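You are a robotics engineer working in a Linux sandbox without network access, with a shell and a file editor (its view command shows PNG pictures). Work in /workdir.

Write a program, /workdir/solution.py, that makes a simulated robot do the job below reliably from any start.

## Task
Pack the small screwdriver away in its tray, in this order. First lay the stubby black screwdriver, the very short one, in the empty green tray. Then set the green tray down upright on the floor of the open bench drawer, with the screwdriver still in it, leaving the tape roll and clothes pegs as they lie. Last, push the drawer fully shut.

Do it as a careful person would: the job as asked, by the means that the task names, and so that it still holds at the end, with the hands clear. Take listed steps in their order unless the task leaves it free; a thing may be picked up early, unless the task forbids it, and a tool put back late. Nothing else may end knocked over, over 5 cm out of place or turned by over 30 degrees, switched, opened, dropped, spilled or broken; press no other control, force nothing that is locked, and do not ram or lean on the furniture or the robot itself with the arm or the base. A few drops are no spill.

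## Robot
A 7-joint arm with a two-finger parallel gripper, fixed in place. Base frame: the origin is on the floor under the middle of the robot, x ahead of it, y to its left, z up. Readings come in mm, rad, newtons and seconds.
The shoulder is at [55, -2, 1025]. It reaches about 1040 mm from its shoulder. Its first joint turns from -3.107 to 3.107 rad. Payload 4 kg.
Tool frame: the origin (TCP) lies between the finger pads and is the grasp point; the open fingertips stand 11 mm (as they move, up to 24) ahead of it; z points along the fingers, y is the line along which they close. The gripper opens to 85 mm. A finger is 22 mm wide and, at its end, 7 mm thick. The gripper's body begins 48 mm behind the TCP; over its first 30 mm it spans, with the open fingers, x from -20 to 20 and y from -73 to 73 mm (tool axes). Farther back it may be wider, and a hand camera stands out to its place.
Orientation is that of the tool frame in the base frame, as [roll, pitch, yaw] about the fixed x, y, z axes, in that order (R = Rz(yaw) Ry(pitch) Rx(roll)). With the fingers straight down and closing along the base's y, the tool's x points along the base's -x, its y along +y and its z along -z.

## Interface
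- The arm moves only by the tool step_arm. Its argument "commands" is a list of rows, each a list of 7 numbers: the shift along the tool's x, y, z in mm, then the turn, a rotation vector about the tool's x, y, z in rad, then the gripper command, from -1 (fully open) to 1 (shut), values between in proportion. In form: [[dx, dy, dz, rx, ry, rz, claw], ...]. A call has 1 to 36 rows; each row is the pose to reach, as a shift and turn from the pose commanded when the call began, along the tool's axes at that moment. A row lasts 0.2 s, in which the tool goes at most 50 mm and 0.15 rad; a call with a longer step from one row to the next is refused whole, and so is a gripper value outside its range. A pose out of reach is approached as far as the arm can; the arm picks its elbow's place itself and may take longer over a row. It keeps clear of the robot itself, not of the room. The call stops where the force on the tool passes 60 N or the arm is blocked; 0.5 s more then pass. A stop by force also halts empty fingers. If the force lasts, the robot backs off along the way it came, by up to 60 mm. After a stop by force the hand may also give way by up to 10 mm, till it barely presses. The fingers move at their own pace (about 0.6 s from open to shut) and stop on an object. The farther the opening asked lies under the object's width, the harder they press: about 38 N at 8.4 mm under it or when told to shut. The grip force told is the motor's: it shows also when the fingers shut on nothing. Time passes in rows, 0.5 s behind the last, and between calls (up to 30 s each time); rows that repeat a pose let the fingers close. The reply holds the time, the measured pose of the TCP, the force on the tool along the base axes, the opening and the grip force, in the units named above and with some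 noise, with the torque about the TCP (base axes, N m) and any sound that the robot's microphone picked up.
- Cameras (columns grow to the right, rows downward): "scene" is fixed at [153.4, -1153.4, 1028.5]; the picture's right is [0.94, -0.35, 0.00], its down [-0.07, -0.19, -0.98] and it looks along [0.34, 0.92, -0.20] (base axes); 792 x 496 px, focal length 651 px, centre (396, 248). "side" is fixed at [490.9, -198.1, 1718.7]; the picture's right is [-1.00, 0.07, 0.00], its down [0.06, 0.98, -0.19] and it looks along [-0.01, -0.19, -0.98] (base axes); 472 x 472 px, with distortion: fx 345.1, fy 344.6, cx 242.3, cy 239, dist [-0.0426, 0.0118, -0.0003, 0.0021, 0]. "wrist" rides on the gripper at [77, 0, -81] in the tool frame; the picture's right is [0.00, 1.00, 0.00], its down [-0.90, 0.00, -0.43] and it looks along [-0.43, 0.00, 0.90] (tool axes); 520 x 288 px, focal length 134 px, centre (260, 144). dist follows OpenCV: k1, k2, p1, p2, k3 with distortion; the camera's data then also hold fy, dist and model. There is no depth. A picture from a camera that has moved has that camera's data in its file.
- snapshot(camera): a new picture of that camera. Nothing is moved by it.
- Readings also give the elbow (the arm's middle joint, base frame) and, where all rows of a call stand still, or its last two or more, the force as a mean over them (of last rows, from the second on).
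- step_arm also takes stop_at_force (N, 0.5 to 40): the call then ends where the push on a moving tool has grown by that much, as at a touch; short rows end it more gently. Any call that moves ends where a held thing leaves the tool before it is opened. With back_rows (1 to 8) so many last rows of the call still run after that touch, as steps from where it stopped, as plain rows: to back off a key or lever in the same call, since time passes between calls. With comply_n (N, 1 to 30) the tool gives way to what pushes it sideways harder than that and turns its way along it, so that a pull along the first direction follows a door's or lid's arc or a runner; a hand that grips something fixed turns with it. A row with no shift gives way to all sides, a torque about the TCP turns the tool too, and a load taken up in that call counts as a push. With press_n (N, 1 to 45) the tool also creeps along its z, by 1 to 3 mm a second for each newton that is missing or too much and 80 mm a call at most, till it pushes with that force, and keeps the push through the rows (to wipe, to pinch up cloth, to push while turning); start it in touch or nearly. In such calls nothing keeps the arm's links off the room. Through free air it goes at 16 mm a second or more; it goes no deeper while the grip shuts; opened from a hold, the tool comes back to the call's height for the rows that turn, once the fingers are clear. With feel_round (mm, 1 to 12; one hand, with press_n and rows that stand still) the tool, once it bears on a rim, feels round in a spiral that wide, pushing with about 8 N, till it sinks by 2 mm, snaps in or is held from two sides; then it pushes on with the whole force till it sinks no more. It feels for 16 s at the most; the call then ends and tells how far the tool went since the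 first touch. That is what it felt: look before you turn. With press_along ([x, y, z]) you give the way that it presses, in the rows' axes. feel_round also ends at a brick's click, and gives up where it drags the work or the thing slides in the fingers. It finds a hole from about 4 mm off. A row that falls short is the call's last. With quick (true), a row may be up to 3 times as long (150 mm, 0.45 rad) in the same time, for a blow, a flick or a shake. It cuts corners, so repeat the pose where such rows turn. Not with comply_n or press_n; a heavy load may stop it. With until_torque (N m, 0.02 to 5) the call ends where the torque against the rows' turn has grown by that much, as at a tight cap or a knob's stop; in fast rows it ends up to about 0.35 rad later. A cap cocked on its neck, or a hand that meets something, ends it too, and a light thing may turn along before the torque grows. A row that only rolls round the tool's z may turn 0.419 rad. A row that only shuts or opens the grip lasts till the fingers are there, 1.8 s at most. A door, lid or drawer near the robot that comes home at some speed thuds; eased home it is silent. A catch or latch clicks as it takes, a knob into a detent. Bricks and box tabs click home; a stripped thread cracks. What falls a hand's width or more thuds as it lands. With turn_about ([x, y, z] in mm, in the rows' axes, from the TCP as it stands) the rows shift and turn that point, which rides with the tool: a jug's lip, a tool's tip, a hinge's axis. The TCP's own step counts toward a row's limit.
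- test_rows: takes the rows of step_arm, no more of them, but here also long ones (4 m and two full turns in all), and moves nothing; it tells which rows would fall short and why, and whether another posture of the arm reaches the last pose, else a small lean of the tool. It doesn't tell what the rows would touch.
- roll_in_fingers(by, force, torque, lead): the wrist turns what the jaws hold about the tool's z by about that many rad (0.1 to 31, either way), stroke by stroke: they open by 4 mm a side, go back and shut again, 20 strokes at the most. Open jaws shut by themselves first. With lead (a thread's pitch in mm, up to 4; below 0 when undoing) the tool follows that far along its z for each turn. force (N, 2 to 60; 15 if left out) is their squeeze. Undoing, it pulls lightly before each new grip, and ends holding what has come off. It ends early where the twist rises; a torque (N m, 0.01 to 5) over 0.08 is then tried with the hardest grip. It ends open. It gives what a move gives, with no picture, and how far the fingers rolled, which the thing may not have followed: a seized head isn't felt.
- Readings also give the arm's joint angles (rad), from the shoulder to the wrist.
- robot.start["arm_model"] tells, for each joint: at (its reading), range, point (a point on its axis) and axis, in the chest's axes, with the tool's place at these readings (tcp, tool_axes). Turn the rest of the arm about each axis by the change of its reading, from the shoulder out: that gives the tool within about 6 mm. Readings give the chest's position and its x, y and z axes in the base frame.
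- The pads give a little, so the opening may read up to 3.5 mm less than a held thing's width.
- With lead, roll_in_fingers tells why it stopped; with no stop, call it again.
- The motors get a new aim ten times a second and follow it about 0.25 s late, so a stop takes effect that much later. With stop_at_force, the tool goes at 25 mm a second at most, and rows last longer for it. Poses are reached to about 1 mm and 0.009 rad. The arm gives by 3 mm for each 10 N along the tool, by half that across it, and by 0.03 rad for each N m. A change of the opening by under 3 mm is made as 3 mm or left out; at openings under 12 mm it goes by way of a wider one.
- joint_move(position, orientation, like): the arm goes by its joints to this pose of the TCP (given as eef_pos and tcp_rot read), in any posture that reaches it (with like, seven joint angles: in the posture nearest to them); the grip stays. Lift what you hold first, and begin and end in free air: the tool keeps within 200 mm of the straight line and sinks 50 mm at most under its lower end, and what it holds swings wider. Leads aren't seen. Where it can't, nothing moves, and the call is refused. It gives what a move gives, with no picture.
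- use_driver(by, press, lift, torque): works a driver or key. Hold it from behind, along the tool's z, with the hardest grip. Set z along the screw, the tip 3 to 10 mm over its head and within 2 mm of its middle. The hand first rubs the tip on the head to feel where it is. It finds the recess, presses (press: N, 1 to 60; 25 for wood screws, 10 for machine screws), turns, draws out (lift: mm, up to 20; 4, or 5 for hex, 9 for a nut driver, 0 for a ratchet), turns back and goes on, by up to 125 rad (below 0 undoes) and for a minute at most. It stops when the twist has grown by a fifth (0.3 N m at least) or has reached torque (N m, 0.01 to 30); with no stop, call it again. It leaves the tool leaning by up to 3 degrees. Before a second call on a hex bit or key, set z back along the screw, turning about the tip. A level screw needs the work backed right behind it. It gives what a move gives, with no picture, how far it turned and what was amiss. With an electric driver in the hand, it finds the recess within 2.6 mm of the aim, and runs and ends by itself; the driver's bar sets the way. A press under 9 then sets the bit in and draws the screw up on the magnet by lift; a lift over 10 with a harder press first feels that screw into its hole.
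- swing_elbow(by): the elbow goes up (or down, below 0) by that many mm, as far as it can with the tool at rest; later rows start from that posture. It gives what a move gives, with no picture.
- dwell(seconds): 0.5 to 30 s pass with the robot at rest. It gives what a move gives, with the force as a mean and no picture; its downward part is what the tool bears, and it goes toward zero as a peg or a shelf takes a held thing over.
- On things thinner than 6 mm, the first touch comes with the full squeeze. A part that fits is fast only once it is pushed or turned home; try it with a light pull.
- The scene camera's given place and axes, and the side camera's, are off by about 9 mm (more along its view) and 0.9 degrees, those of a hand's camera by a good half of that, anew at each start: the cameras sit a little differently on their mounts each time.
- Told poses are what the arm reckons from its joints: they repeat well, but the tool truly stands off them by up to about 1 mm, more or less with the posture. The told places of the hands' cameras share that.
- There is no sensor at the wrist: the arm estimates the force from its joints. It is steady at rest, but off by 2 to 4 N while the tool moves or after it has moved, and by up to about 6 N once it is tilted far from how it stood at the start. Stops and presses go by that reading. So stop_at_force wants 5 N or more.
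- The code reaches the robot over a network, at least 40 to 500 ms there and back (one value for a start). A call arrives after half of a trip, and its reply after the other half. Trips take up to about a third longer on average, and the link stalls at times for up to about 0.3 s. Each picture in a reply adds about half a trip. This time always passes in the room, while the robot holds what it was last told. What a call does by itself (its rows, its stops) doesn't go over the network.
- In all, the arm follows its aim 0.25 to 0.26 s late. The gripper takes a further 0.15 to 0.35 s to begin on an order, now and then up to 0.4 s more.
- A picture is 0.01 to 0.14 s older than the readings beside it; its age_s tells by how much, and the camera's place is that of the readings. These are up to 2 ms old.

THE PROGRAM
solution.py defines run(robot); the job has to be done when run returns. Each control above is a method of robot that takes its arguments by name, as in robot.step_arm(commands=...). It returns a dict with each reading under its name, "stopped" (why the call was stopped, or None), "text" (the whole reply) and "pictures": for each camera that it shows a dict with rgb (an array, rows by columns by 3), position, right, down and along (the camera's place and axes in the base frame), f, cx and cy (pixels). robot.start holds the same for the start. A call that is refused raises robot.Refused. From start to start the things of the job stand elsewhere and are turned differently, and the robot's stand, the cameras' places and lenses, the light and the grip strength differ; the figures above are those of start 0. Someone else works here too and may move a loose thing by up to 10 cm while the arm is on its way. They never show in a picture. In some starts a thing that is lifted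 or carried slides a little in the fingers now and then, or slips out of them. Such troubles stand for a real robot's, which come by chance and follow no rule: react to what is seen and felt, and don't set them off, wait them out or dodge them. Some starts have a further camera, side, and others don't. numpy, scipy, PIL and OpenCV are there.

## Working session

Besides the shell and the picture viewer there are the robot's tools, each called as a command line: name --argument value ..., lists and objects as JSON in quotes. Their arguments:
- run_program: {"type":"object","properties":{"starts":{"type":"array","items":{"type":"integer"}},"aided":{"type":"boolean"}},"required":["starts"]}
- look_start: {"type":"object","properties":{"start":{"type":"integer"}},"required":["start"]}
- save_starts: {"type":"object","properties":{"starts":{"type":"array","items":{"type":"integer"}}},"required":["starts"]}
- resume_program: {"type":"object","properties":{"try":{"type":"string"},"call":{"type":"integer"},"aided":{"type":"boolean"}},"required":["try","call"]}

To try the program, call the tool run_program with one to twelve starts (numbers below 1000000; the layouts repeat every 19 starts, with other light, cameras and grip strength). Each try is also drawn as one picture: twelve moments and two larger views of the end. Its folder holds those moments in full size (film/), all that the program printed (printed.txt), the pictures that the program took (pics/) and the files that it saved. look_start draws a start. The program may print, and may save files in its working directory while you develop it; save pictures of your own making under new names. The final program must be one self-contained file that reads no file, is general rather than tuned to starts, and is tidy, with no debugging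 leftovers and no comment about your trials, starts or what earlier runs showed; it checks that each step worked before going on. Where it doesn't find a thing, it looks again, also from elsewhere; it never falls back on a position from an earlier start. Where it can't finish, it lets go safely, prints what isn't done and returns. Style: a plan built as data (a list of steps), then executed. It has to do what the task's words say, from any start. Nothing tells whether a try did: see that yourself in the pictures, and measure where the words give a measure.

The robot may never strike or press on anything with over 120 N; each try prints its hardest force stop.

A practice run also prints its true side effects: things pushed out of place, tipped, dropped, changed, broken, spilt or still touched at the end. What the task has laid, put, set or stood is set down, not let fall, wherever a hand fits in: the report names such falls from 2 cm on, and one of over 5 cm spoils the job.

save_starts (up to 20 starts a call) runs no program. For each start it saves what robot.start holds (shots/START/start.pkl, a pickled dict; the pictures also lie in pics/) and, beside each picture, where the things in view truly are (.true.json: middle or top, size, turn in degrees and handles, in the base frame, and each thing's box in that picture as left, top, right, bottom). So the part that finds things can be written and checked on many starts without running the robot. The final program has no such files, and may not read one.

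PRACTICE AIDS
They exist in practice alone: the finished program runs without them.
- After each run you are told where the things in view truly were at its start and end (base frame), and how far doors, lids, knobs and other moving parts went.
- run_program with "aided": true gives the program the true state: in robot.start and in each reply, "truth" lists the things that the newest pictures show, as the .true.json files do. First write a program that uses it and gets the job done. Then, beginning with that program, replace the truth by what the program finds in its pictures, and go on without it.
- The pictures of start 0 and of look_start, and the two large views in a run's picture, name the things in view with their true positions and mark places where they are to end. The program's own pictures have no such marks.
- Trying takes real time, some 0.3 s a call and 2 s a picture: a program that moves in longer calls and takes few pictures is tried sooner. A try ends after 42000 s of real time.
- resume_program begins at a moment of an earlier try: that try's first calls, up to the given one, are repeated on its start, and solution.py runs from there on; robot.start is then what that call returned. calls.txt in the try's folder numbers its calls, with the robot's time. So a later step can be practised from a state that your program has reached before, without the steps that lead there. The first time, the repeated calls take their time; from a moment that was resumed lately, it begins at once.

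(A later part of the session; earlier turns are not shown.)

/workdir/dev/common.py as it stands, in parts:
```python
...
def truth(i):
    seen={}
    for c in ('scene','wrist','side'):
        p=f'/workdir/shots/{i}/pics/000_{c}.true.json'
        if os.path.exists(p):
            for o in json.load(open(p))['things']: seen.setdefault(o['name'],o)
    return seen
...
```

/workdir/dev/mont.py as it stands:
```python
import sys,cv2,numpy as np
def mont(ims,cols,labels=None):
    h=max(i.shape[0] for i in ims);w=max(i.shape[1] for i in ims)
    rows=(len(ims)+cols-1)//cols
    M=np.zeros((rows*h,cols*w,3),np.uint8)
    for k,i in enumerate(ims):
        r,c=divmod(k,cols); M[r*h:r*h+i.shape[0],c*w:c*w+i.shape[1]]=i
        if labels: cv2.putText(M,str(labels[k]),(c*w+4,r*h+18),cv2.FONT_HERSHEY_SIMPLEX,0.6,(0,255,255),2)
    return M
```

View /workdir/dev/a.png

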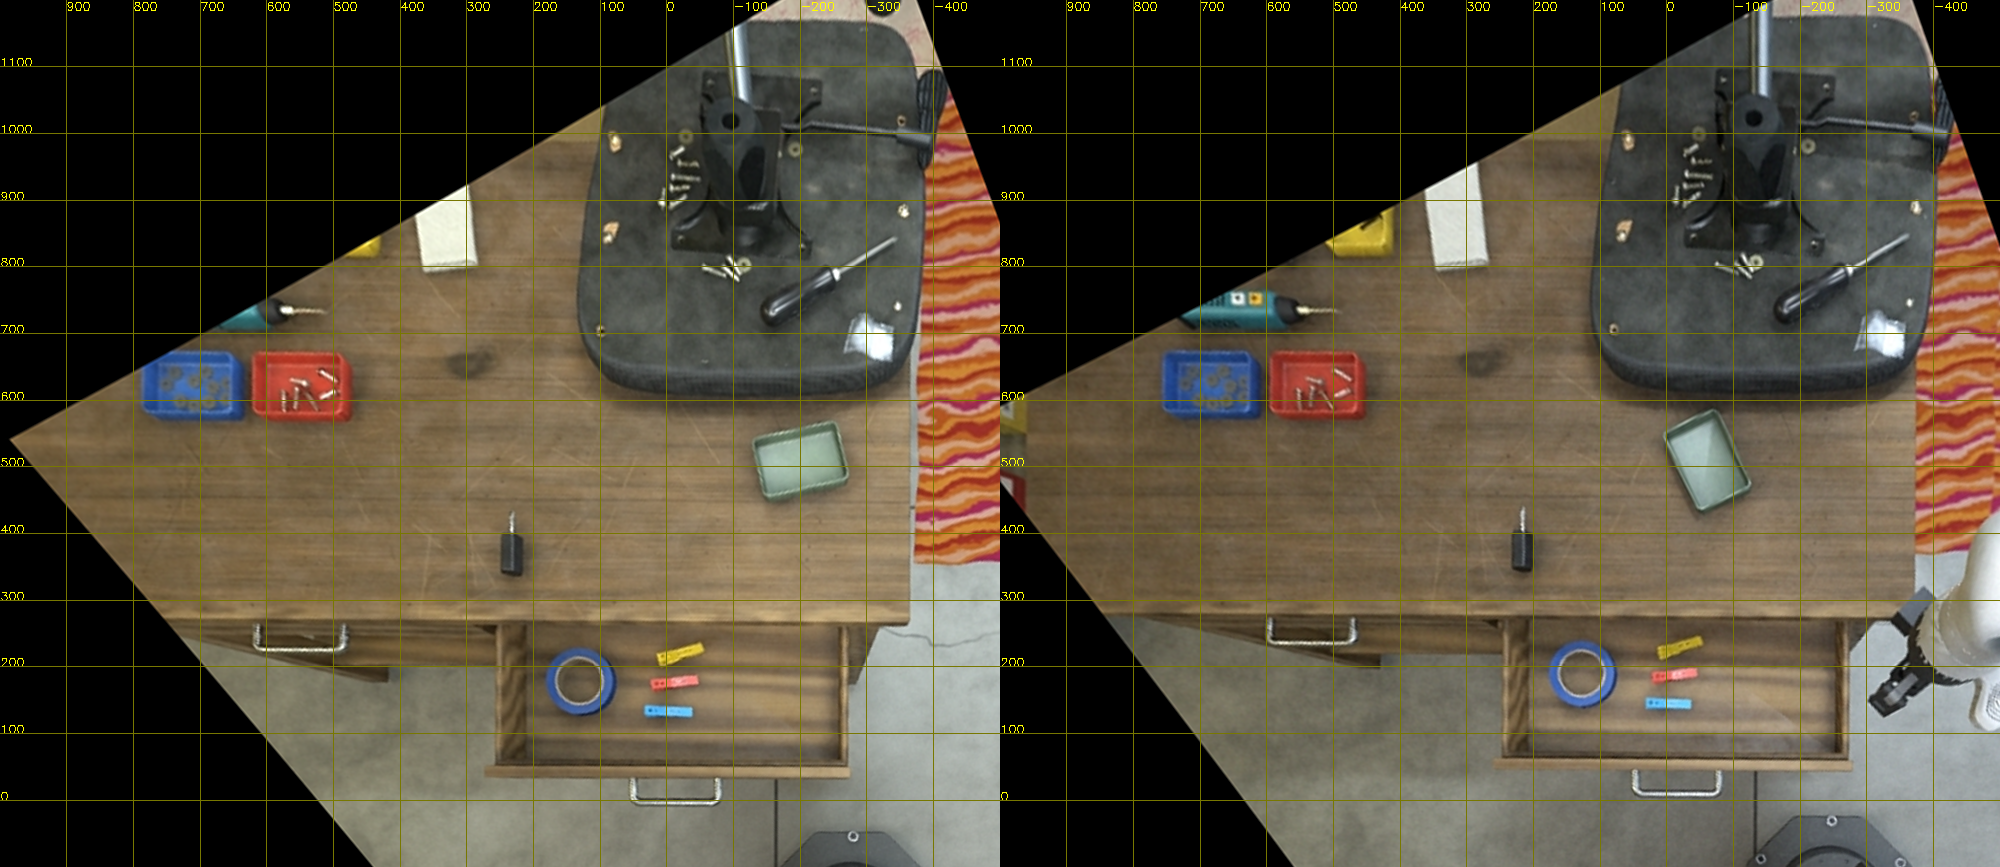

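View /workdir/dev/b.png

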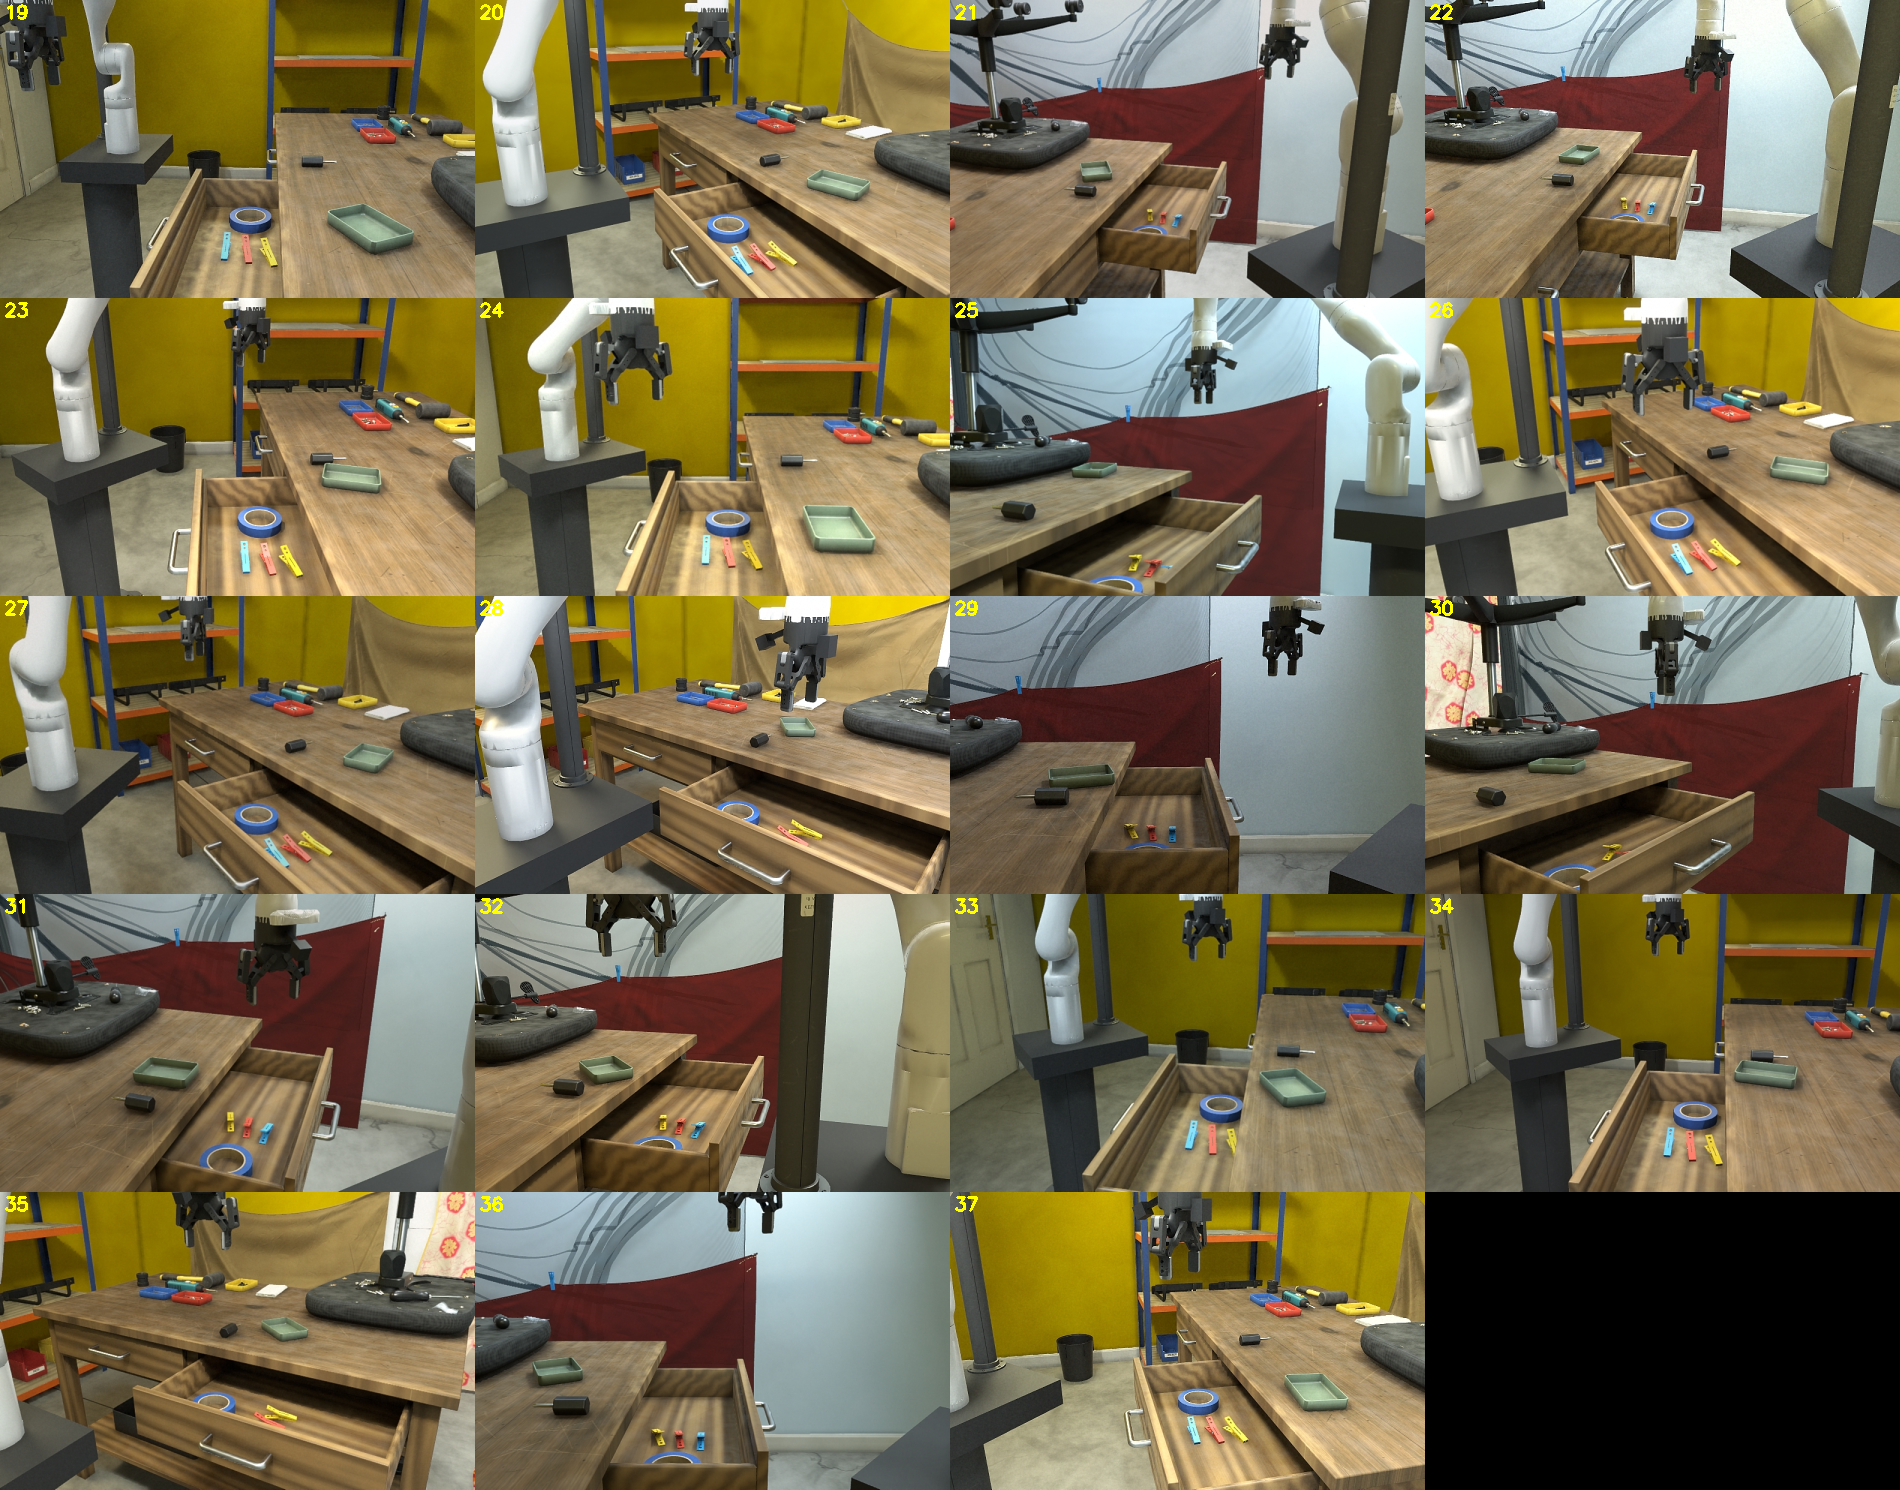

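```bash
cd /workdir && mkdir -p src && cat > src/10_base.py <<'E'
"""Lays the stubby screwdriver in the green tray, sets the tray in the drawer, shuts the drawer.

Lengths are in mm and angles in rad; a pose is a 4 x 4 matrix in the base frame.
"""
from collections import namedtuple
from itertools import product

import cv2
import numpy as np
from scipy.spatial.transform import Rotation

# The bench and its drawer. Drawer frame: origin on the ground under the middle of the
# drawer's face, x into the bench, y to the left.
BENCH_Z = 750.0
BENCH_OVERHANG = 14.0
DRAWER_FLOOR_Z = 600.0
FACE_HALF, FACE_THICK, FACE_TOP_Z = 279.0, 18.0, 711.0
WALL_INNER, WALL_OUTER, WALL_FRONT, WALL_TOP_Z = 264.0, 276.0, 30.0, 685.0
PULL_OUT, PULL_HALF, PULL_Z = 40.0, 66.0, 655.0

# Tray frame: origin in the middle of its underside, x along its length.
TRAY_HALF = np.array([65.0, 45.0])
TRAY_HEIGHT, TRAY_WALL, TRAY_CORNER = 25.0, 3.0, 9.0

# Screwdriver frame: origin in the middle of its six-sided handle, x towards the tip.
HANDLE_HALF, HANDLE_RADIUS, HANDLE_FLAT = 27.5, 17.0, 14.5
TIP_X = 67.5

# The hand.
FULL_OPENING = 85.0
FINGER_HALF, FINGER_THICK = 11.0, 7.0


class Setback(Exception):
    """An attempt did not work out; the step may be tried anew."""


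# ---------------------------------------------------------------- geometry

def frame(x=0.0, y=0.0, z=0.0, yaw=0.0, pitch=0.0, roll=0.0):
    """A shift followed by turns about z, the new y and the new x; arrays give a stack of poses."""
    x, y, z, yaw, pitch, roll = np.broadcast_arrays(x, y, z, yaw, pitch, roll)
    angles = np.stack([yaw, pitch, roll], -1).reshape(-1, 3)
    pose = np.zeros(x.shape + (4, 4))
    pose[..., :3, :3] = Rotation.from_euler("ZYX", angles).as_matrix().reshape(x.shape + (3, 3))
    pose[..., :, 3] = np.stack([x, y, z, np.ones(x.shape)], -1)
    return pose


def hand_frame(x=0.0, y=0.0, z=0.0, heading=0.0, pitch=0.0, roll=0.0):
    """Fingers down with the camera towards heading; pitch swings the fingertips that way."""
    return frame(x, y, z, heading, -np.asarray(pitch), np.pi + np.asarray(roll))


def apply(pose, points):
    """The points (n x 3) carried by a pose or by each of a stack of poses."""
    return np.asarray(points, float) @ np.swapaxes(pose[..., :3, :3], -1, -2) + pose[..., None, :3, 3]


def raised(pose, height):
    return frame(z=height) @ pose


def heading_of(pose):
    return np.arctan2(pose[..., 1, 0], pose[..., 0, 0])


def wrap(angle):
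    return (angle + np.pi) % (2 * np.pi) - np.pi


def grid(*axes):
    """Every combination of the axes' values, as one array per axis."""
    return [axis.ravel() for axis in np.meshgrid(*axes, indexing="ij")]


def mismatch(first, second, points):
    """How far the points lie apart, at most, under two poses."""
    return np.linalg.norm(apply(first, points) - apply(second, points), axis=-1).max()


Block = namedtuple("Block", "pose half top")
Block.__doc__ = "An upright obstacle: its pose, its half sizes in plan and the height of its top."


def clearance(poses, balls, blocks):
    """For each pose, the least gap between the balls (x, y, z, radius) it carries and the blocks."""
    centres = apply(poses, balls[:, :3])
    gap = np.full(centres.shape[:-2], 1000.0)
    for block in blocks:
        local = (centres - block.pose[:3, 3]) @ block.pose[:3, :3]
        excess = np.concatenate([np.abs(local[..., :2]) - block.half, centres[..., 2:] - block.top], -1)
        distance = np.linalg.norm(np.maximum(excess, 0), axis=-1) + np.minimum(excess.max(-1), 0)
        gap = np.minimum(gap, (distance - balls[:, 3]).min(-1))
    return gap


def shortfall(gap, wanted):
    """A cost that is 0 for a gap as wide as wanted and 1 for no gap at all."""
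    return (np.maximum(wanted - gap, 0) / wanted) ** 2


# ---------------------------------------------------------------- shapes

def tip_reach(opening):
    """How far the fingertips stand ahead of the TCP: they swing on links as the jaws move."""
    return np.sqrt(57.15 ** 2 - (opening / 2 - 5) ** 2) - 32.9


def fingertip_corners(opening):
    return np.array([(x, side * (opening / 2 + out), tip_reach(opening))
                     for x, side, out in product((-FINGER_HALF, FINGER_HALF), (-1, 1), (0, FINGER_THICK))])


def finger_balls(opening):
    tip, pad = tip_reach(opening), opening / 2
    return np.array([(x, side * (pad + radius), tip - back, radius)
                     for x, side, (back, radius) in product((-7.5, 0, 7.5), (-1, 1), ((3.5, 3.5), (12, 4.5), (21, 5), (30, 6)))])


def body_balls(opening):
    """The hand behind its fingers: linkage, housing, wrist, camera and brackets."""
    tip, pad = tip_reach(opening), opening / 2
    balls = [(0, 0, -z, 42 + z / 50) for z in range(110, 320, 40)]
    balls += [(87, 0, -97, 22), (55, 0, -115, 14), (-46, 0, -90, 17), (-46, 0, -110, 17)]
    for side in (-1, 1):
        balls += [(x, side * (pad + 17), tip - 48, 13) for x in (-7, 7)]
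        balls += [(0, side * (pad / 2 + 32), tip - 66, 17), (0, side * (48 + pad / 6), -64, 18),
                  (0, side * 22, -72, 24), (66, side * 28, -148, 27)]
    return np.array(balls, float)


def hand_balls(opening):
    return np.vstack([finger_balls(opening), body_balls(opening)])


def tray_rim(height, inset=0.0):
    """The tray's outline at a height, corners rounded."""
    arc = np.linspace(0, np.pi / 2, 4)
    points = []
    for quarter, signs in enumerate(((1, 1), (-1, 1), (-1, -1), (1, -1))):
        turn = arc + quarter * np.pi / 2
        points.append((TRAY_HALF - TRAY_CORNER) * signs + (TRAY_CORNER - inset) * np.c_[np.cos(turn), np.sin(turn)])
    return np.c_[np.vstack(points), np.full(16, height)]


TRAY_HULL = np.vstack([tray_rim(0), tray_rim(TRAY_HEIGHT)])
TRAY_BALLS = np.array([(x, y, 0, 0) for x, y in product(np.linspace(-65, 65, 7), np.linspace(-45, 45, 5))
                       if abs(x) == 65 or abs(y) == 45])
HANDLE_HULL = np.array([(x, HANDLE_RADIUS * np.cos(turn), HANDLE_RADIUS * np.sin(turn))
                        for x, turn in product((-HANDLE_HALF, HANDLE_HALF), np.arange(6) * np.pi / 3)])
DRIVER_BALLS = np.array([(x, y, -3, 6) for x, y in product((-22, 0, 22), (-11, 11))] + [(45, 0, 0, 3), (TIP_X - 3, 0, 0, 3)])


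def tray_walls(tray):
    top = tray[2, 3] + TRAY_HEIGHT
    x, y = TRAY_HALF - TRAY_WALL / 2
    return ([Block(tray @ frame(y=side * y), (TRAY_HALF[0], TRAY_WALL / 2), top) for side in (-1, 1)]
            + [Block(tray @ frame(x=side * x), (TRAY_WALL / 2, TRAY_HALF[1]), top) for side in (-1, 1)])


def driver_blocks(driver):
    level = frame(*driver[:3, 3], yaw=heading_of(driver))
    return [Block(level, (HANDLE_HALF, HANDLE_RADIUS), driver[2, 3] + HANDLE_FLAT),
            Block(level @ frame(x=(HANDLE_HALF + TIP_X) / 2), ((TIP_X - HANDLE_HALF) / 2, 3), driver[2, 3] + 3)]


class Drawer(namedtuple("Drawer", "pose edge")):
    """The drawer's frame, and the x at which the bench top begins in it."""

    def bench(self):
        return Block(self.pose @ frame(x=self.edge + 400), (400, 1000), BENCH_Z)

    def walls(self):
        middle = (WALL_INNER + WALL_OUTER) / 2
        return [Block(self.pose @ frame(x=FACE_THICK / 2), (FACE_THICK / 2, FACE_HALF), FACE_TOP_Z),
                Block(self.pose @ frame(x=WALL_FRONT / 2), (WALL_FRONT / 2, WALL_OUTER), WALL_TOP_Z),
                *[Block(self.pose @ frame(200, side * middle), (200, WALL_OUTER - middle), WALL_TOP_Z) for side in (-1, 1)]]
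E
cat > src/30_arm.py <<'E'


# ---------------------------------------------------------------- the arm

class Arm:
    """Moves the hand along smooth paths and knows what it can reach."""

    ROW_TIME, ROWS_PER_CALL = 0.2, 36
    EASY_REACH, FULL_REACH, NEAREST = 650.0, 724.0, 290.0
    WRIST_TURN = 2.6

    def __init__(self, robot):
        self.robot = robot
        self.state = robot.start
        self.opening = FULL_OPENING
        model = robot.start["arm_model"]
        joints = np.array(model["point"])
        self.shoulder = np.array(robot.start["chest position"]) + [*joints[0, :2], joints[1, 2]]
        self.hand_length = np.linalg.norm(joints[5] - model["tcp"])

    @property
    def pose(self):
        roll, pitch, yaw = self.state["tcp_rot"]
        return frame(*self.state["eef_pos"], yaw, pitch, roll)

    @property
    def width(self):
        return self.state["width"]

    def wrist(self, poses):
        """The wrist's centre, counted from the shoulder."""
        return poses[..., :3, 3] - self.hand_length * poses[..., :3, 2] - self.shoulder

    def bearing(self, points):
        return np.arctan2(points[..., 1] - self.shoulder[1], points[..., 0] - self.shoulder[0])

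    def strain(self, poses):
        """A cost that grows towards the ends of the arm's range and is infinite beyond them."""
        wrist = self.wrist(poses)
        stretch = np.linalg.norm(wrist, axis=-1)
        twist = np.abs(wrap(heading_of(poses) - np.arctan2(wrist[..., 1], wrist[..., 0])))
        cost = (np.maximum(stretch - self.EASY_REACH, 0) / (self.FULL_REACH - self.EASY_REACH)) ** 3
        cost = 2 * cost + shortfall(self.WRIST_TURN - twist, 0.8)
        return np.where((stretch < self.FULL_REACH) & (stretch > self.NEAREST) & (twist < self.WRIST_TURN), cost, np.inf)

    def between(self, start, goal, shares):
        """Poses on the straight way from start to goal, the hand turning round the side its joints allow."""
        ends = []
        for pose in (start, goal):
            yaw, pitch, roll = Rotation.from_matrix(pose[:3, :3]).as_euler("ZYX")
            wrist = self.wrist(pose)
            bearing = np.arctan2(wrist[1], wrist[0])
            ends.append([*pose[:3, 3], bearing + wrap(yaw - bearing), pitch, np.pi + wrap(roll - np.pi)])
        first, last = np.array(ends)
        if np.linalg.norm(last[:3] - first[:3]) < 200 and abs(wrap(last[3] - first[3])) < 0.2:
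            last[3] = first[3] + wrap(last[3] - first[3])
        return frame(*(first + np.outer(shares, last - first)).T)

    def rows(self, poses):
        local = np.linalg.inv(self.pose) @ poses
        turns = Rotation.from_matrix(local[:, :3, :3]).as_rotvec()
        claw = np.full(len(poses), 1 - 2 * self.opening / FULL_OPENING)
        return np.c_[local[:, :3, 3], turns, claw].tolist()

    def send(self, poses, **options):
        self.state = self.robot.step_arm(commands=self.rows(poses), **options)
        return self.state["stopped"]

    def path(self, goal, speed, spin, eased):
        start = self.pose
        sample = self.between(start, goal, np.linspace(0, 1, 13))
        turn = Rotation.from_matrix(np.swapaxes(sample[:-1, :3, :3], 1, 2) @ sample[1:, :3, :3]).magnitude().max() * 12
        seconds = max(np.linalg.norm(goal[:3, 3] - start[:3, 3]) / speed, turn / spin)
        count = max(int(np.ceil(seconds * (1.5 if eased else 1) / self.ROW_TIME)), 1)
        shares = np.arange(1, count + 1) / count
        return self.between(start, goal, shares ** 2 * (3 - 2 * shares) if eased else shares)

    def run(self, path, **options):
        """Follows the path, call by call; returns why it stopped early, or None."""
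        begin = 0
        while begin < len(path):
            piece = path[begin:begin + self.ROWS_PER_CALL]
            turns = Rotation.from_matrix(self.pose[:3, :3].T @ piece[:, :3, :3]).magnitude()
            if turns.max() > 2.0:
                piece = piece[:np.argmax(turns > 2.0)]
            stopped = self.send(piece, **options)
            if stopped:
                return stopped
            begin += len(piece)
        return None

    def move(self, goal, speed=200.0, spin=0.6):
        """A move through free air."""
        stopped = self.run(self.path(goal, speed, spin, eased=True))
        if stopped:
            raise Setback(f"a move ended early ({stopped})")

    def feel(self, goal, speed=25.0, force=8.0):
        """A slow move that ends at a touch; returns why it ended early, or None."""
        return self.run(self.path(goal, speed, 0.3, eased=False), stop_at_force=force)

    def grip(self, opening):
        self.opening = float(opening)
        self.send(np.stack([self.pose] * 3))
E
cat > src/40_plan.py <<'E'


# ---------------------------------------------------------------- choosing grips and places

DRIVER_OPENING, DRIVER_RELEASE = 58.0, 44.0
RIM_OPENING = 22.0
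TIP_GAP = 3.0


def driver_grips():
    """Ways to take the handle from above, in the screwdriver's frame, with their costs."""
    side, skew, pitch, roll = grid((0, np.pi), np.radians((0, -10, 10)), np.radians(np.arange(-20, 51, 5)),
                                   np.radians((0, -6, 6, -12, 12, -17, 17)))
    axes = hand_frame(heading=side + skew, pitch=pitch, roll=roll)
    corners = np.vstack([fingertip_corners(DRIVER_OPENING), fingertip_corners(2 * HANDLE_FLAT)])
    lowest = apply(axes, corners)[..., 2].min(-1)
    depth = (HANDLE_FLAT - TIP_GAP + lowest) / -axes[:, 2, 2]
    cost = (np.abs(pitch - 0.15) / 0.7) ** 2 + (pitch < 0) * 0.2 + (roll / 0.17) ** 2 + (skew / 0.15) ** 2 + (side > 0) * 0.3
    return axes @ frame(z=depth), cost


def driver_berths(tray):
    """Ways for the screwdriver to lie in the tray, with their costs."""
    side, skew, roll = grid((0, np.pi), np.radians((0, -8, 8, -16, 16, -24, 24, -32, 32)), np.radians((0, -8, 8, -16, 16, -24, 24)))
    middle = (TIP_X - HANDLE_HALF) / 2
    berths = tray @ frame(z=TRAY_WALL + HANDLE_FLAT, yaw=side + skew, roll=roll) @ frame(x=-middle + 2 * np.abs(skew) / 0.14)
    cost = (skew / 0.35) ** 2 + (roll / 0.35) ** 2
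    return berths, cost + 4 * shortfall(clearance(berths, DRIVER_BALLS, tray_walls(tray)), 12)


def plan_lay(arm, grip, tray, clutter):
    """The best pose of the hand for laying down a screwdriver held with this grip, and its cost."""
    berths, cost = driver_berths(tray)
    poses = berths @ grip
    lowest = apply(poses, fingertip_corners(DRIVER_RELEASE))[..., 2].min(-1)
    lift = np.maximum(tray[2, 3] + TRAY_WALL + 1.0 - lowest, 0)
    poses = raised(poses, lift)
    cost = cost + (lift / 3) ** 2 + arm.strain(poses) + arm.strain(raised(poses, 40))
    usable = np.flatnonzero(np.isfinite(cost))
    if not len(usable):
        return None, np.inf
    poses, cost, balls = poses[usable], cost[usable], hand_balls(DRIVER_RELEASE)
    gap = clearance(poses, balls, tray_walls(tray))
    cost = np.where(gap > 1.5, cost, np.inf) + 4 * shortfall(gap, 9) + shortfall(clearance(poses, balls, clutter), 20)
    return poses[cost.argmin()], cost.min()


def best_pair(poses, cost, follow_up, tries=40):
    """The first-stage pose whose own cost plus that of its best follow-up is least."""
    best, least = None, np.inf
    for index in np.argsort(cost)[:tries]:
        if cost[index] >= least:
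            break
        total = cost[index] + follow_up(poses[index])
        if total < least:
            best, least = poses[index], total
    return best, least


def plan_driver_pick(arm, driver, tray, obstacles, clutter):
    """The pose of the hand for picking the screwdriver so that it can be laid in the tray."""
    grips, cost = driver_grips()
    poses = driver @ grips
    balls = hand_balls(DRIVER_OPENING)
    support = Block(driver, (500, 500), driver[2, 3] - HANDLE_FLAT)
    gap = clearance(poses, balls, obstacles)
    room = clearance(poses, body_balls(DRIVER_OPENING), [support])
    cost = cost + arm.strain(poses) + arm.strain(raised(poses, 45)) + 3 * shortfall(gap, 10) + shortfall(room, 20)
    cost = np.where((gap > 0) & (room > 4), cost + shortfall(clearance(poses, balls, clutter), 20), np.inf)
    inverse = np.linalg.inv(driver)
    return best_pair(poses, cost, lambda pose: plan_lay(arm, inverse @ pose, tray, clutter)[1], tries=200)


def rim_grips():
    """Ways to pinch a wall of the tray, in the tray's frame, with their costs."""
    wall, along, side, pitch = grid(np.arange(4), (0, -0.2, 0.2, -0.4, 0.4, -0.6, 0.6), (0, np.pi), np.radians(np.arange(-20, 51, 5)))
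    short = wall % 2
    walls = frame(yaw=wall * np.pi / 2) @ frame(x=along * (TRAY_HALF[short] - 8), y=TRAY_HALF[1 - short] - TRAY_WALL / 2)
    axes = hand_frame(heading=side, pitch=pitch) @ frame(z=10 - tip_reach(0))
    lowest = apply(axes, fingertip_corners(10))[..., 2].min(-1)
    cost = (np.abs(pitch - 0.15) / 0.7) ** 2 + (pitch < 0) * 0.2 + (along / 0.6) ** 2 + 0.5 * short
    return walls @ raised(axes, TRAY_WALL + TIP_GAP - lowest), cost


def tray_spots(drawer, contents):
    """Free places for the tray on the drawer's floor, with their costs."""
    x, y, yaw = grid(np.arange(WALL_FRONT + 55, drawer.edge - 54, 10), np.arange(-210, 211, 14), np.radians(np.arange(0, 360, 15)))
    spots = drawer.pose @ frame(x, y, DRAWER_FLOOR_Z, yaw)
    gap = clearance(spots, TRAY_BALLS, [drawer.bench(), *drawer.walls(), *contents])
    for block in contents:
        inside = np.abs(apply(np.linalg.inv(spots), block.pose[None, :3, 3])[:, 0, :2]) < TRAY_HALF
        gap[inside.all(-1)] = 0
    cost = 5 * shortfall(gap, 40) + 0.2 * np.sin(2 * yaw) ** 2
    return spots[gap > 8], cost[gap > 8]


def plan_stow(arm, grip, drawer, contents, spots):
    """The best pose of the hand for setting down a tray held with this grip, and its cost."""
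    poses = spots[0] @ grip
    cost = spots[1] + arm.strain(poses) + arm.strain(raised(poses, BENCH_Z - DRAWER_FLOOR_Z + 30))
    usable = np.flatnonzero(np.isfinite(cost))
    if not len(usable):
        return None, np.inf
    poses, cost = poses[usable], cost[usable]
    gap = clearance(poses, hand_balls(RIM_OPENING), [drawer.bench(), *drawer.walls(), *contents])
    cost = np.where(gap > 6, cost, np.inf) + 5 * shortfall(gap, 30)
    return poses[cost.argmin()], cost.min()


def plan_tray_pick(arm, tray, load, obstacles, clutter, follow_up):
    """The pose of the hand for pinching the tray's wall, clear of what lies in it."""
    grips, cost = rim_grips()
    poses = tray @ grips
    balls = hand_balls(RIM_OPENING)
    support = Block(tray, (500, 500), tray[2, 3])
    gap = clearance(poses, balls, [*load, *obstacles])
    room = clearance(poses, body_balls(RIM_OPENING), [support, *tray_walls(tray)])
    cost = cost + arm.strain(poses) + arm.strain(raised(poses, 40)) + 4 * shortfall(gap, 7) + shortfall(room, 15)
    cost = np.where((gap > -2) & (room > 3), cost + shortfall(clearance(poses, balls, clutter), 20), np.inf)
    inverse = np.linalg.inv(tray)
    return best_pair(poses, cost, lambda pose: follow_up(inverse @ pose))
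E
cat > dev/plantest.py <<'E'
from common import *
import time
exec(''.join(open(f'/workdir/src/{n}.py').read() for n in ('10_base','30_arm','40_plan')))
class R: pass
def world(i):
    r=R(); r.start=start(i); arm=Arm(r); t=truth(i); o,B,yaw=bench(t)
    dr=Drawer(frame(*o,yaw)@frame(x=40),236.)
    tr=t['green parts tray']; sd=t['stubby screwdriver']
    tray=frame(*tr['centre'][:2],750,np.radians(tr['yaw'])); drv=frame(*sd['handles'][0][:2],764.5,np.radians(sd['yaw']+90))
    contents=[Block(dr.pose@frame(166,171),(56,56),630),Block(dr.pose@frame(166,12),(70,50),630)]
    clutter=[Block(dr.pose@frame(800,-130),(250,250),835)]
    return arm,dr,tray,drv,contents,clutter
def desc(arm,p,ref):
    l=np.linalg.inv(ref)@p; y,pi,ro=Rotation.from_matrix(l[:3,:3]).as_euler('ZYX')
    return f"[{l[0,3]:.0f},{l[1,3]:.0f},{l[2,3]:.0f} h{np.degrees(y):.0f} p{-np.degrees(pi):.0f} r{np.degrees(wrap(ro-np.pi)):.0f} D{np.linalg.norm(arm.wrist(p)):.0f}]"
def solve(arm,dr,tray,drv,contents,clutter):
    t0=time.time(); s=''
    p,c=plan_driver_pick(arm,drv,tray,tray_walls(tray),clutter)
    if p is None: s+='NO DRIVER PICK '; inn=tray@frame(-20,0,17.5)
    else:
        g=np.linalg.inv(drv)@p; q,c2=plan_lay(arm,g,tray,clutter); inn=q@np.linalg.inv(g)
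        s+=f'pick {desc(arm,p,drv)} lay {desc(arm,q,tray)} c{c:.1f} '
    spots=tray_spots(dr,contents)
    p,c=plan_tray_pick(arm,tray,driver_blocks(inn),[],clutter,lambda g:plan_stow(arm,g,dr,contents,spots)[1])
    if p is None: s+='NO TRAY PICK'
    else:
        g=np.linalg.inv(tray)@p; q,c2=plan_stow(arm,g,dr,contents,spots)
        s+=f'pinch {desc(arm,p,tray)} stow {desc(arm,q,dr.pose)} c{c:.1f} gap {clearance(q,hand_balls(22),[dr.bench(),*dr.walls(),*contents]):.0f} {clearance(q@np.linalg.inv(g),TRAY_BALLS,[dr.bench(),*dr.walls(),*contents]):.0f}'
    return s+f' {time.time()-t0:.1f}s'
if __name__=='__main__':
    for i in range(19): print(i,solve(*world(i)))
E
python3 dev/plantest.py
```

```text
0 pick [-8,0,14 h0 p30 r0 D436] lay [28,0,32 h180 p30 r0 D657] c0.3 pinch [17,44,33 h180 p25 r0 D669] stow [106,-117,633 h-120 p25 r0 D571] c1.6 gap 29 30 0.3s
1 pick [-5,0,14 h0 p20 r0 D531] lay [25,0,32 h180 p20 r0 D659] c0.1 pinch [4,44,32 h180 p15 r0 D659] stow [131,-169,632 h-0 p15 r0 D605] c0.9 gap 23 36 0.3s
2 pick [-8,0,14 h0 p30 r0 D539] lay [28,0,32 h180 p30 r0 D654] c0.3 pinch [16,44,33 h180 p20 r0 D665] stow [105,-118,633 h-120 p20 r0 D638] c1.5 gap 26 30 0.3s
3 pick [-9,-2,16 h0 p30 r6 D560] lay [29,4,34 h175 p30 r15 D704] c3.3 pinch [-64,30,32 h-90 p35 r-0 D664] stow [95,-96,632 h-120 p35 r0 D648] c3.6 gap 22 22 0.5s
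4 pick [-2,0,14 h0 p10 r0 D596] lay [-22,-0,31 h0 p10 r0 D642] c0.1 pinch [-4,44,32 h0 p15 r0 D637] stow [131,-124,632 h0 p15 r0 D589] c0.9 gap 23 36 0.4s
5 pick [-13,-2,15 h0 p40 r6 D452] lay [33,2,33 h180 p40 r6 D679] c1.4 pinch [42,44,32 h180 p35 r0 D675] stow [114,-102,632 h-105 p35 r-0 D556] c2.6 gap 27 31 0.4s
6 pick [-8,-4,18 h0 p25 r12 D685] lay [-28,-7,36 h-4 p25 r21 D673] c4.5 pinch [64,-26,32 h90 p15 r0 D679] stow [167,-180,632 h60 p15 r0 D439] c4.8 gap 16 16 0.5s
7 pick [-7,0,14 h0 p25 r0 D504] lay [27,0,32 h180 p25 r0 D661] c0.2 pinch [16,44,33 h180 p20 r0 D670] stow [105,-118,633 h-120 p20 r-0 D581] c1.5 gap 26 30 0.3s
8 pick [-7,0,14 h0 p25 r0 D479] lay [27,0,32 h180 p25 r0 D667] c0.2 pinch [-7,-44,33 h180 p20 r0 D669] stow [142,-110,633 h-0 p20 r0 D582] c1.2 gap 24 36 0.3s
9 pick [-8,0,14 h0 p30 r0 D478] lay [-28,2,32 h5 p30 r-9 D681] c0.9 pinch [-18,44,33 h0 p30 r0 D683] stow [163,-116,633 h-60 p30 r0 D504] c2.3 gap 27 30 0.3s
10 pick [-2,0,14 h0 p10 r0 D608] lay [-22,0,31 h0 p10 r0 D634] c0.0 pinch [-4,44,32 h0 p15 r0 D597] stow [131,-124,632 h0 p15 r0 D628] c0.9 gap 23 36 0.4s
11 pick [-11,0,14 h0 p40 r0 D665] lay [-31,-0,31 h0 p40 r0 D583] c0.6 pinch [-17,44,33 h0 p25 r0 D657] stow [164,-117,633 h-60 p25 r0 D510] c1.7 gap 24 30 0.4s
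12 pick [-2,0,14 h0 p10 r0 D539] lay [-22,0,31 h0 p10 r0 D567] c0.0 pinch [-4,44,32 h0 p15 r0 D545] stow [131,-124,632 h0 p15 r0 D519] c0.9 gap 23 36 0.8s
13 pick [-2,0,14 h0 p10 r0 D586] lay [-22,0,31 h0 p10 r0 D595] c0.0 pinch [-4,-44,32 h-0 p15 r0 D570] stow [131,-169,632 h-0 p15 r0 D605] c0.9 gap 23 36 0.7s
14 pick [-2,0,14 h0 p10 r0 D590] lay [-22,0,31 h0 p10 r0 D645] c0.0 pinch [-4,-44,32 h-0 p15 r0 D608] stow [131,-170,632 h-0 p15 r0 D584] c0.9 gap 23 36 0.5s
15 pick [-2,0,14 h0 p10 r0 D596] lay [-22,-0,31 h0 p10 r0 D608] c0.0 pinch [-4,44,32 h0 p15 r0 D596] stow [131,-124,632 h0 p15 r0 D588] c0.9 gap 23 36 0.5s
16 pick [-5,0,14 h0 p20 r0 D523] lay [25,-2,32 h-177 p20 r-9 D676] c0.5 pinch [4,-44,32 h180 p15 r0 D686] stow [131,-138,632 h-0 p15 r0 D582] c1.5 gap 23 36 0.4s
17 pick [-10,0,14 h0 p35 r0 D464] lay [-30,0,32 h0 p35 r0 D663] c0.5 pinch [-17,-44,33 h-0 p25 r0 D674] stow [106,-117,633 h-120 p25 r-0 D598] c1.7 gap 29 30 0.3s
18 pick [-4,-2,16 h0 p15 r6 D677] lay [24,4,34 h178 p15 r14 D689] c1.9 pinch [-64,26,32 h-90 p15 r-0 D671] stow [108,-91,632 h-135 p15 r0 D587] c3.8 gap 21 23 0.4s
```

```bash
cd /workdir && cat > dev/aided_job.py <<'E'


import pickle
np.set_printoptions(precision=1, suppress=True, linewidth=170)
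LOG = []

def view_pose(arm, target, height, heading=None, ahead=0.25):
    heading = arm.bearing(target) if heading is None else heading
    for back in np.arange(ahead * height, 500, 15):
        pose = frame(*target, heading) @ hand_frame(-back - 35, 0, height - 106, pitch=np.radians(25.4))
        if np.linalg.norm(arm.wrist(pose)) < 690:
            break
    return pose

def run(robot):
    try:
        job(robot)
    except Setback as e:
        print('SETBACK', e)
    finally:
        pickle.dump(LOG, open('log.pkl', 'wb'))

def job(robot):
    arm = Arm(robot)
    T = {t['name']: t for t in robot.start['truth']}
    send0 = arm.send
    def send(poses, **o):
        r = send0(poses, **o)
        s = arm.state
        extra = [k + ': ' + str(v) for k, v in s.items() if k not in ('stopped','text','clock','eef_pos','tcp_rot','wrist_force','moment','width','grasp_force','joint angles','elbow','chest position','chest axes','truth','pictures') and 'allow' not in k]
        print(f"   t{s['clock']} n{len(poses)} err", (arm.pose[:3, 3] - poses[-1][:3, 3]), 'F', s['wrist_force'], 'w', s['width'], s['grasp_force'], 'q', np.array(s['joint angles']), r or '', extra or '')
        return r
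    arm.send = send
    def look(tag, cam='wrist'):
        r = robot.snapshot(camera=cam)
        for t in r['truth']: T[t['name']] = t
        LOG.append(dict(tag=tag, cam=cam, pic=r['pictures'][cam], truth=r['truth'], pose=arm.pose, width=arm.width))
        print(tag, [(t['name'], t['centre'], t.get('yaw'), t.get('tilt'), t.get('now')) for t in r['truth'] if t['name'] in ('stubby screwdriver', 'green parts tray', 'right bench drawer')])
    def tray_():
        t = T['green parts tray']; return frame(*t['centre'][:2], 750 if t['centre'][2] > 700 else 600, np.radians(t['yaw']))
    def drv_():
        t = T['stubby screwdriver']; d = np.array(t['centre']) - t['handles'][0]
        return frame(*t['handles'][0][:2], t['handles'][0][2] - 0.5, np.arctan2(d[1], d[0]))
    yaw = np.radians(T['the right bench drawer']['yaw'] + 90)
    dr = Drawer(frame(*T['right bench drawer']['handles'][0][:2], 0, yaw) @ frame(x=40), 236.)
    contents = [Block(dr.pose @ frame(166, 171), (56, 56), 630), Block(dr.pose @ frame(166, 12), (70, 50), 630)]
    clutter = [Block(dr.pose @ frame(800, -130), (250, 250), 835)]
    P = lambda *p: apply(dr.pose, [p])[0]
    arm.move(view_pose(arm, P(70, 0, 700), 380, yaw, 0)); look('drawer')
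    arm.move(view_pose(arm, P(400, 60, 750), 340, yaw, 0.35)); look('bench')
    arm.opening = DRIVER_OPENING
    arm.move(view_pose(arm, drv_()[:3, 3], 210)); look('driver far')
    for attempt in range(4):
        drv, tray = drv_(), tray_()
        pick, c = plan_driver_pick(arm, drv, tray, tray_walls(tray), clutter)
        arm.move(raised(pick, 45)); look('driver hover')
        if mismatch(drv, drv_(), HANDLE_HULL) > 4: continue
        arm.feel(pick); look('driver down')
        if mismatch(drv, drv_(), HANDLE_HULL) < 4: break
        arm.move(raised(pick, 45))
    arm.grip(0); look('driver gripped')
    grip = np.linalg.inv(drv) @ arm.pose
    arm.move(raised(pick, 42), 80); look('driver lifted')
    for attempt in range(3):
        tray = tray_()
        lay, c = plan_lay(arm, grip, tray, clutter)
        arm.move(raised(lay, 40), 150); look('driver over tray')
        if mismatch(tray, tray_(), TRAY_HULL) < 4: break
    arm.feel(raised(lay, 6)); arm.feel(raised(lay, -1), 6); look('driver in tray')
    arm.grip(DRIVER_RELEASE)
    arm.move(raised(arm.pose, 45), 80)
    arm.move(view_pose(arm, tray[:3, 3], 210)); look('loaded tray')
    spots = tray_spots(dr, contents)
    arm.opening = RIM_OPENING
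    for attempt in range(4):
        drv, tray = drv_(), tray_()
        pick, c = plan_tray_pick(arm, tray, driver_blocks(drv), [], clutter, lambda g: plan_stow(arm, g, dr, contents, spots)[1])
        arm.move(raised(pick, 42)); look('tray hover')
        if mismatch(tray, tray_(), TRAY_HULL) > 4: continue
        arm.feel(pick); look('tray down')
        if mismatch(tray, tray_(), TRAY_HULL) < 4: break
        arm.move(raised(pick, 45))
    arm.grip(0); look('tray gripped')
    grip = np.linalg.inv(tray) @ arm.pose
    arm.move(raised(pick, 20), 50); look('tray lifted')
    stow, c = plan_stow(arm, grip, dr, contents, spots)
    arm.move(raised(stow, 170), 120, 0.4); look('tray over drawer'); look('tray over drawer', 'scene')
    arm.feel(raised(stow, 10), 25, 10); look('tray low')
    arm.feel(raised(stow, -3), 6, 6); look('tray set')
    arm.grip(RIM_OPENING)
    arm.move(raised(stow, 190), 100)
    arm.move(view_pose(arm, P(150, -100, 600), 360, yaw, 0.1)); look('stowed')
    arm.opening = 0
    push = lambda x: dr.pose @ hand_frame(x, -115, 655, pitch=np.radians(40)) @ frame(-11, 0, -24)
    arm.move(raised(push(-30), 150)); arm.move(push(-30)); look('push start')
    print('touch', arm.feel(push(5), 20, 6))
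    print('push', arm.run(arm.path(push(230), 80, 0.3, True))); look('push mid')
    print('home', arm.feel(push(262), 10, 15), (np.linalg.inv(dr.pose) @ arm.pose @ frame(11, 0, 24))[:3, 3]); look('push end')
    print(robot.dwell(seconds=0.5)['wrist_force'])
    arm.move(push(150)); arm.move(raised(push(150), 150))
    arm.move(view_pose(arm, P(160, 0, 700), 300, yaw, 0.2)); look('shut')
E
cat src/10_base.py src/30_arm.py src/40_plan.py dev/aided_job.py > solution.py
```

```text
(no output)
```

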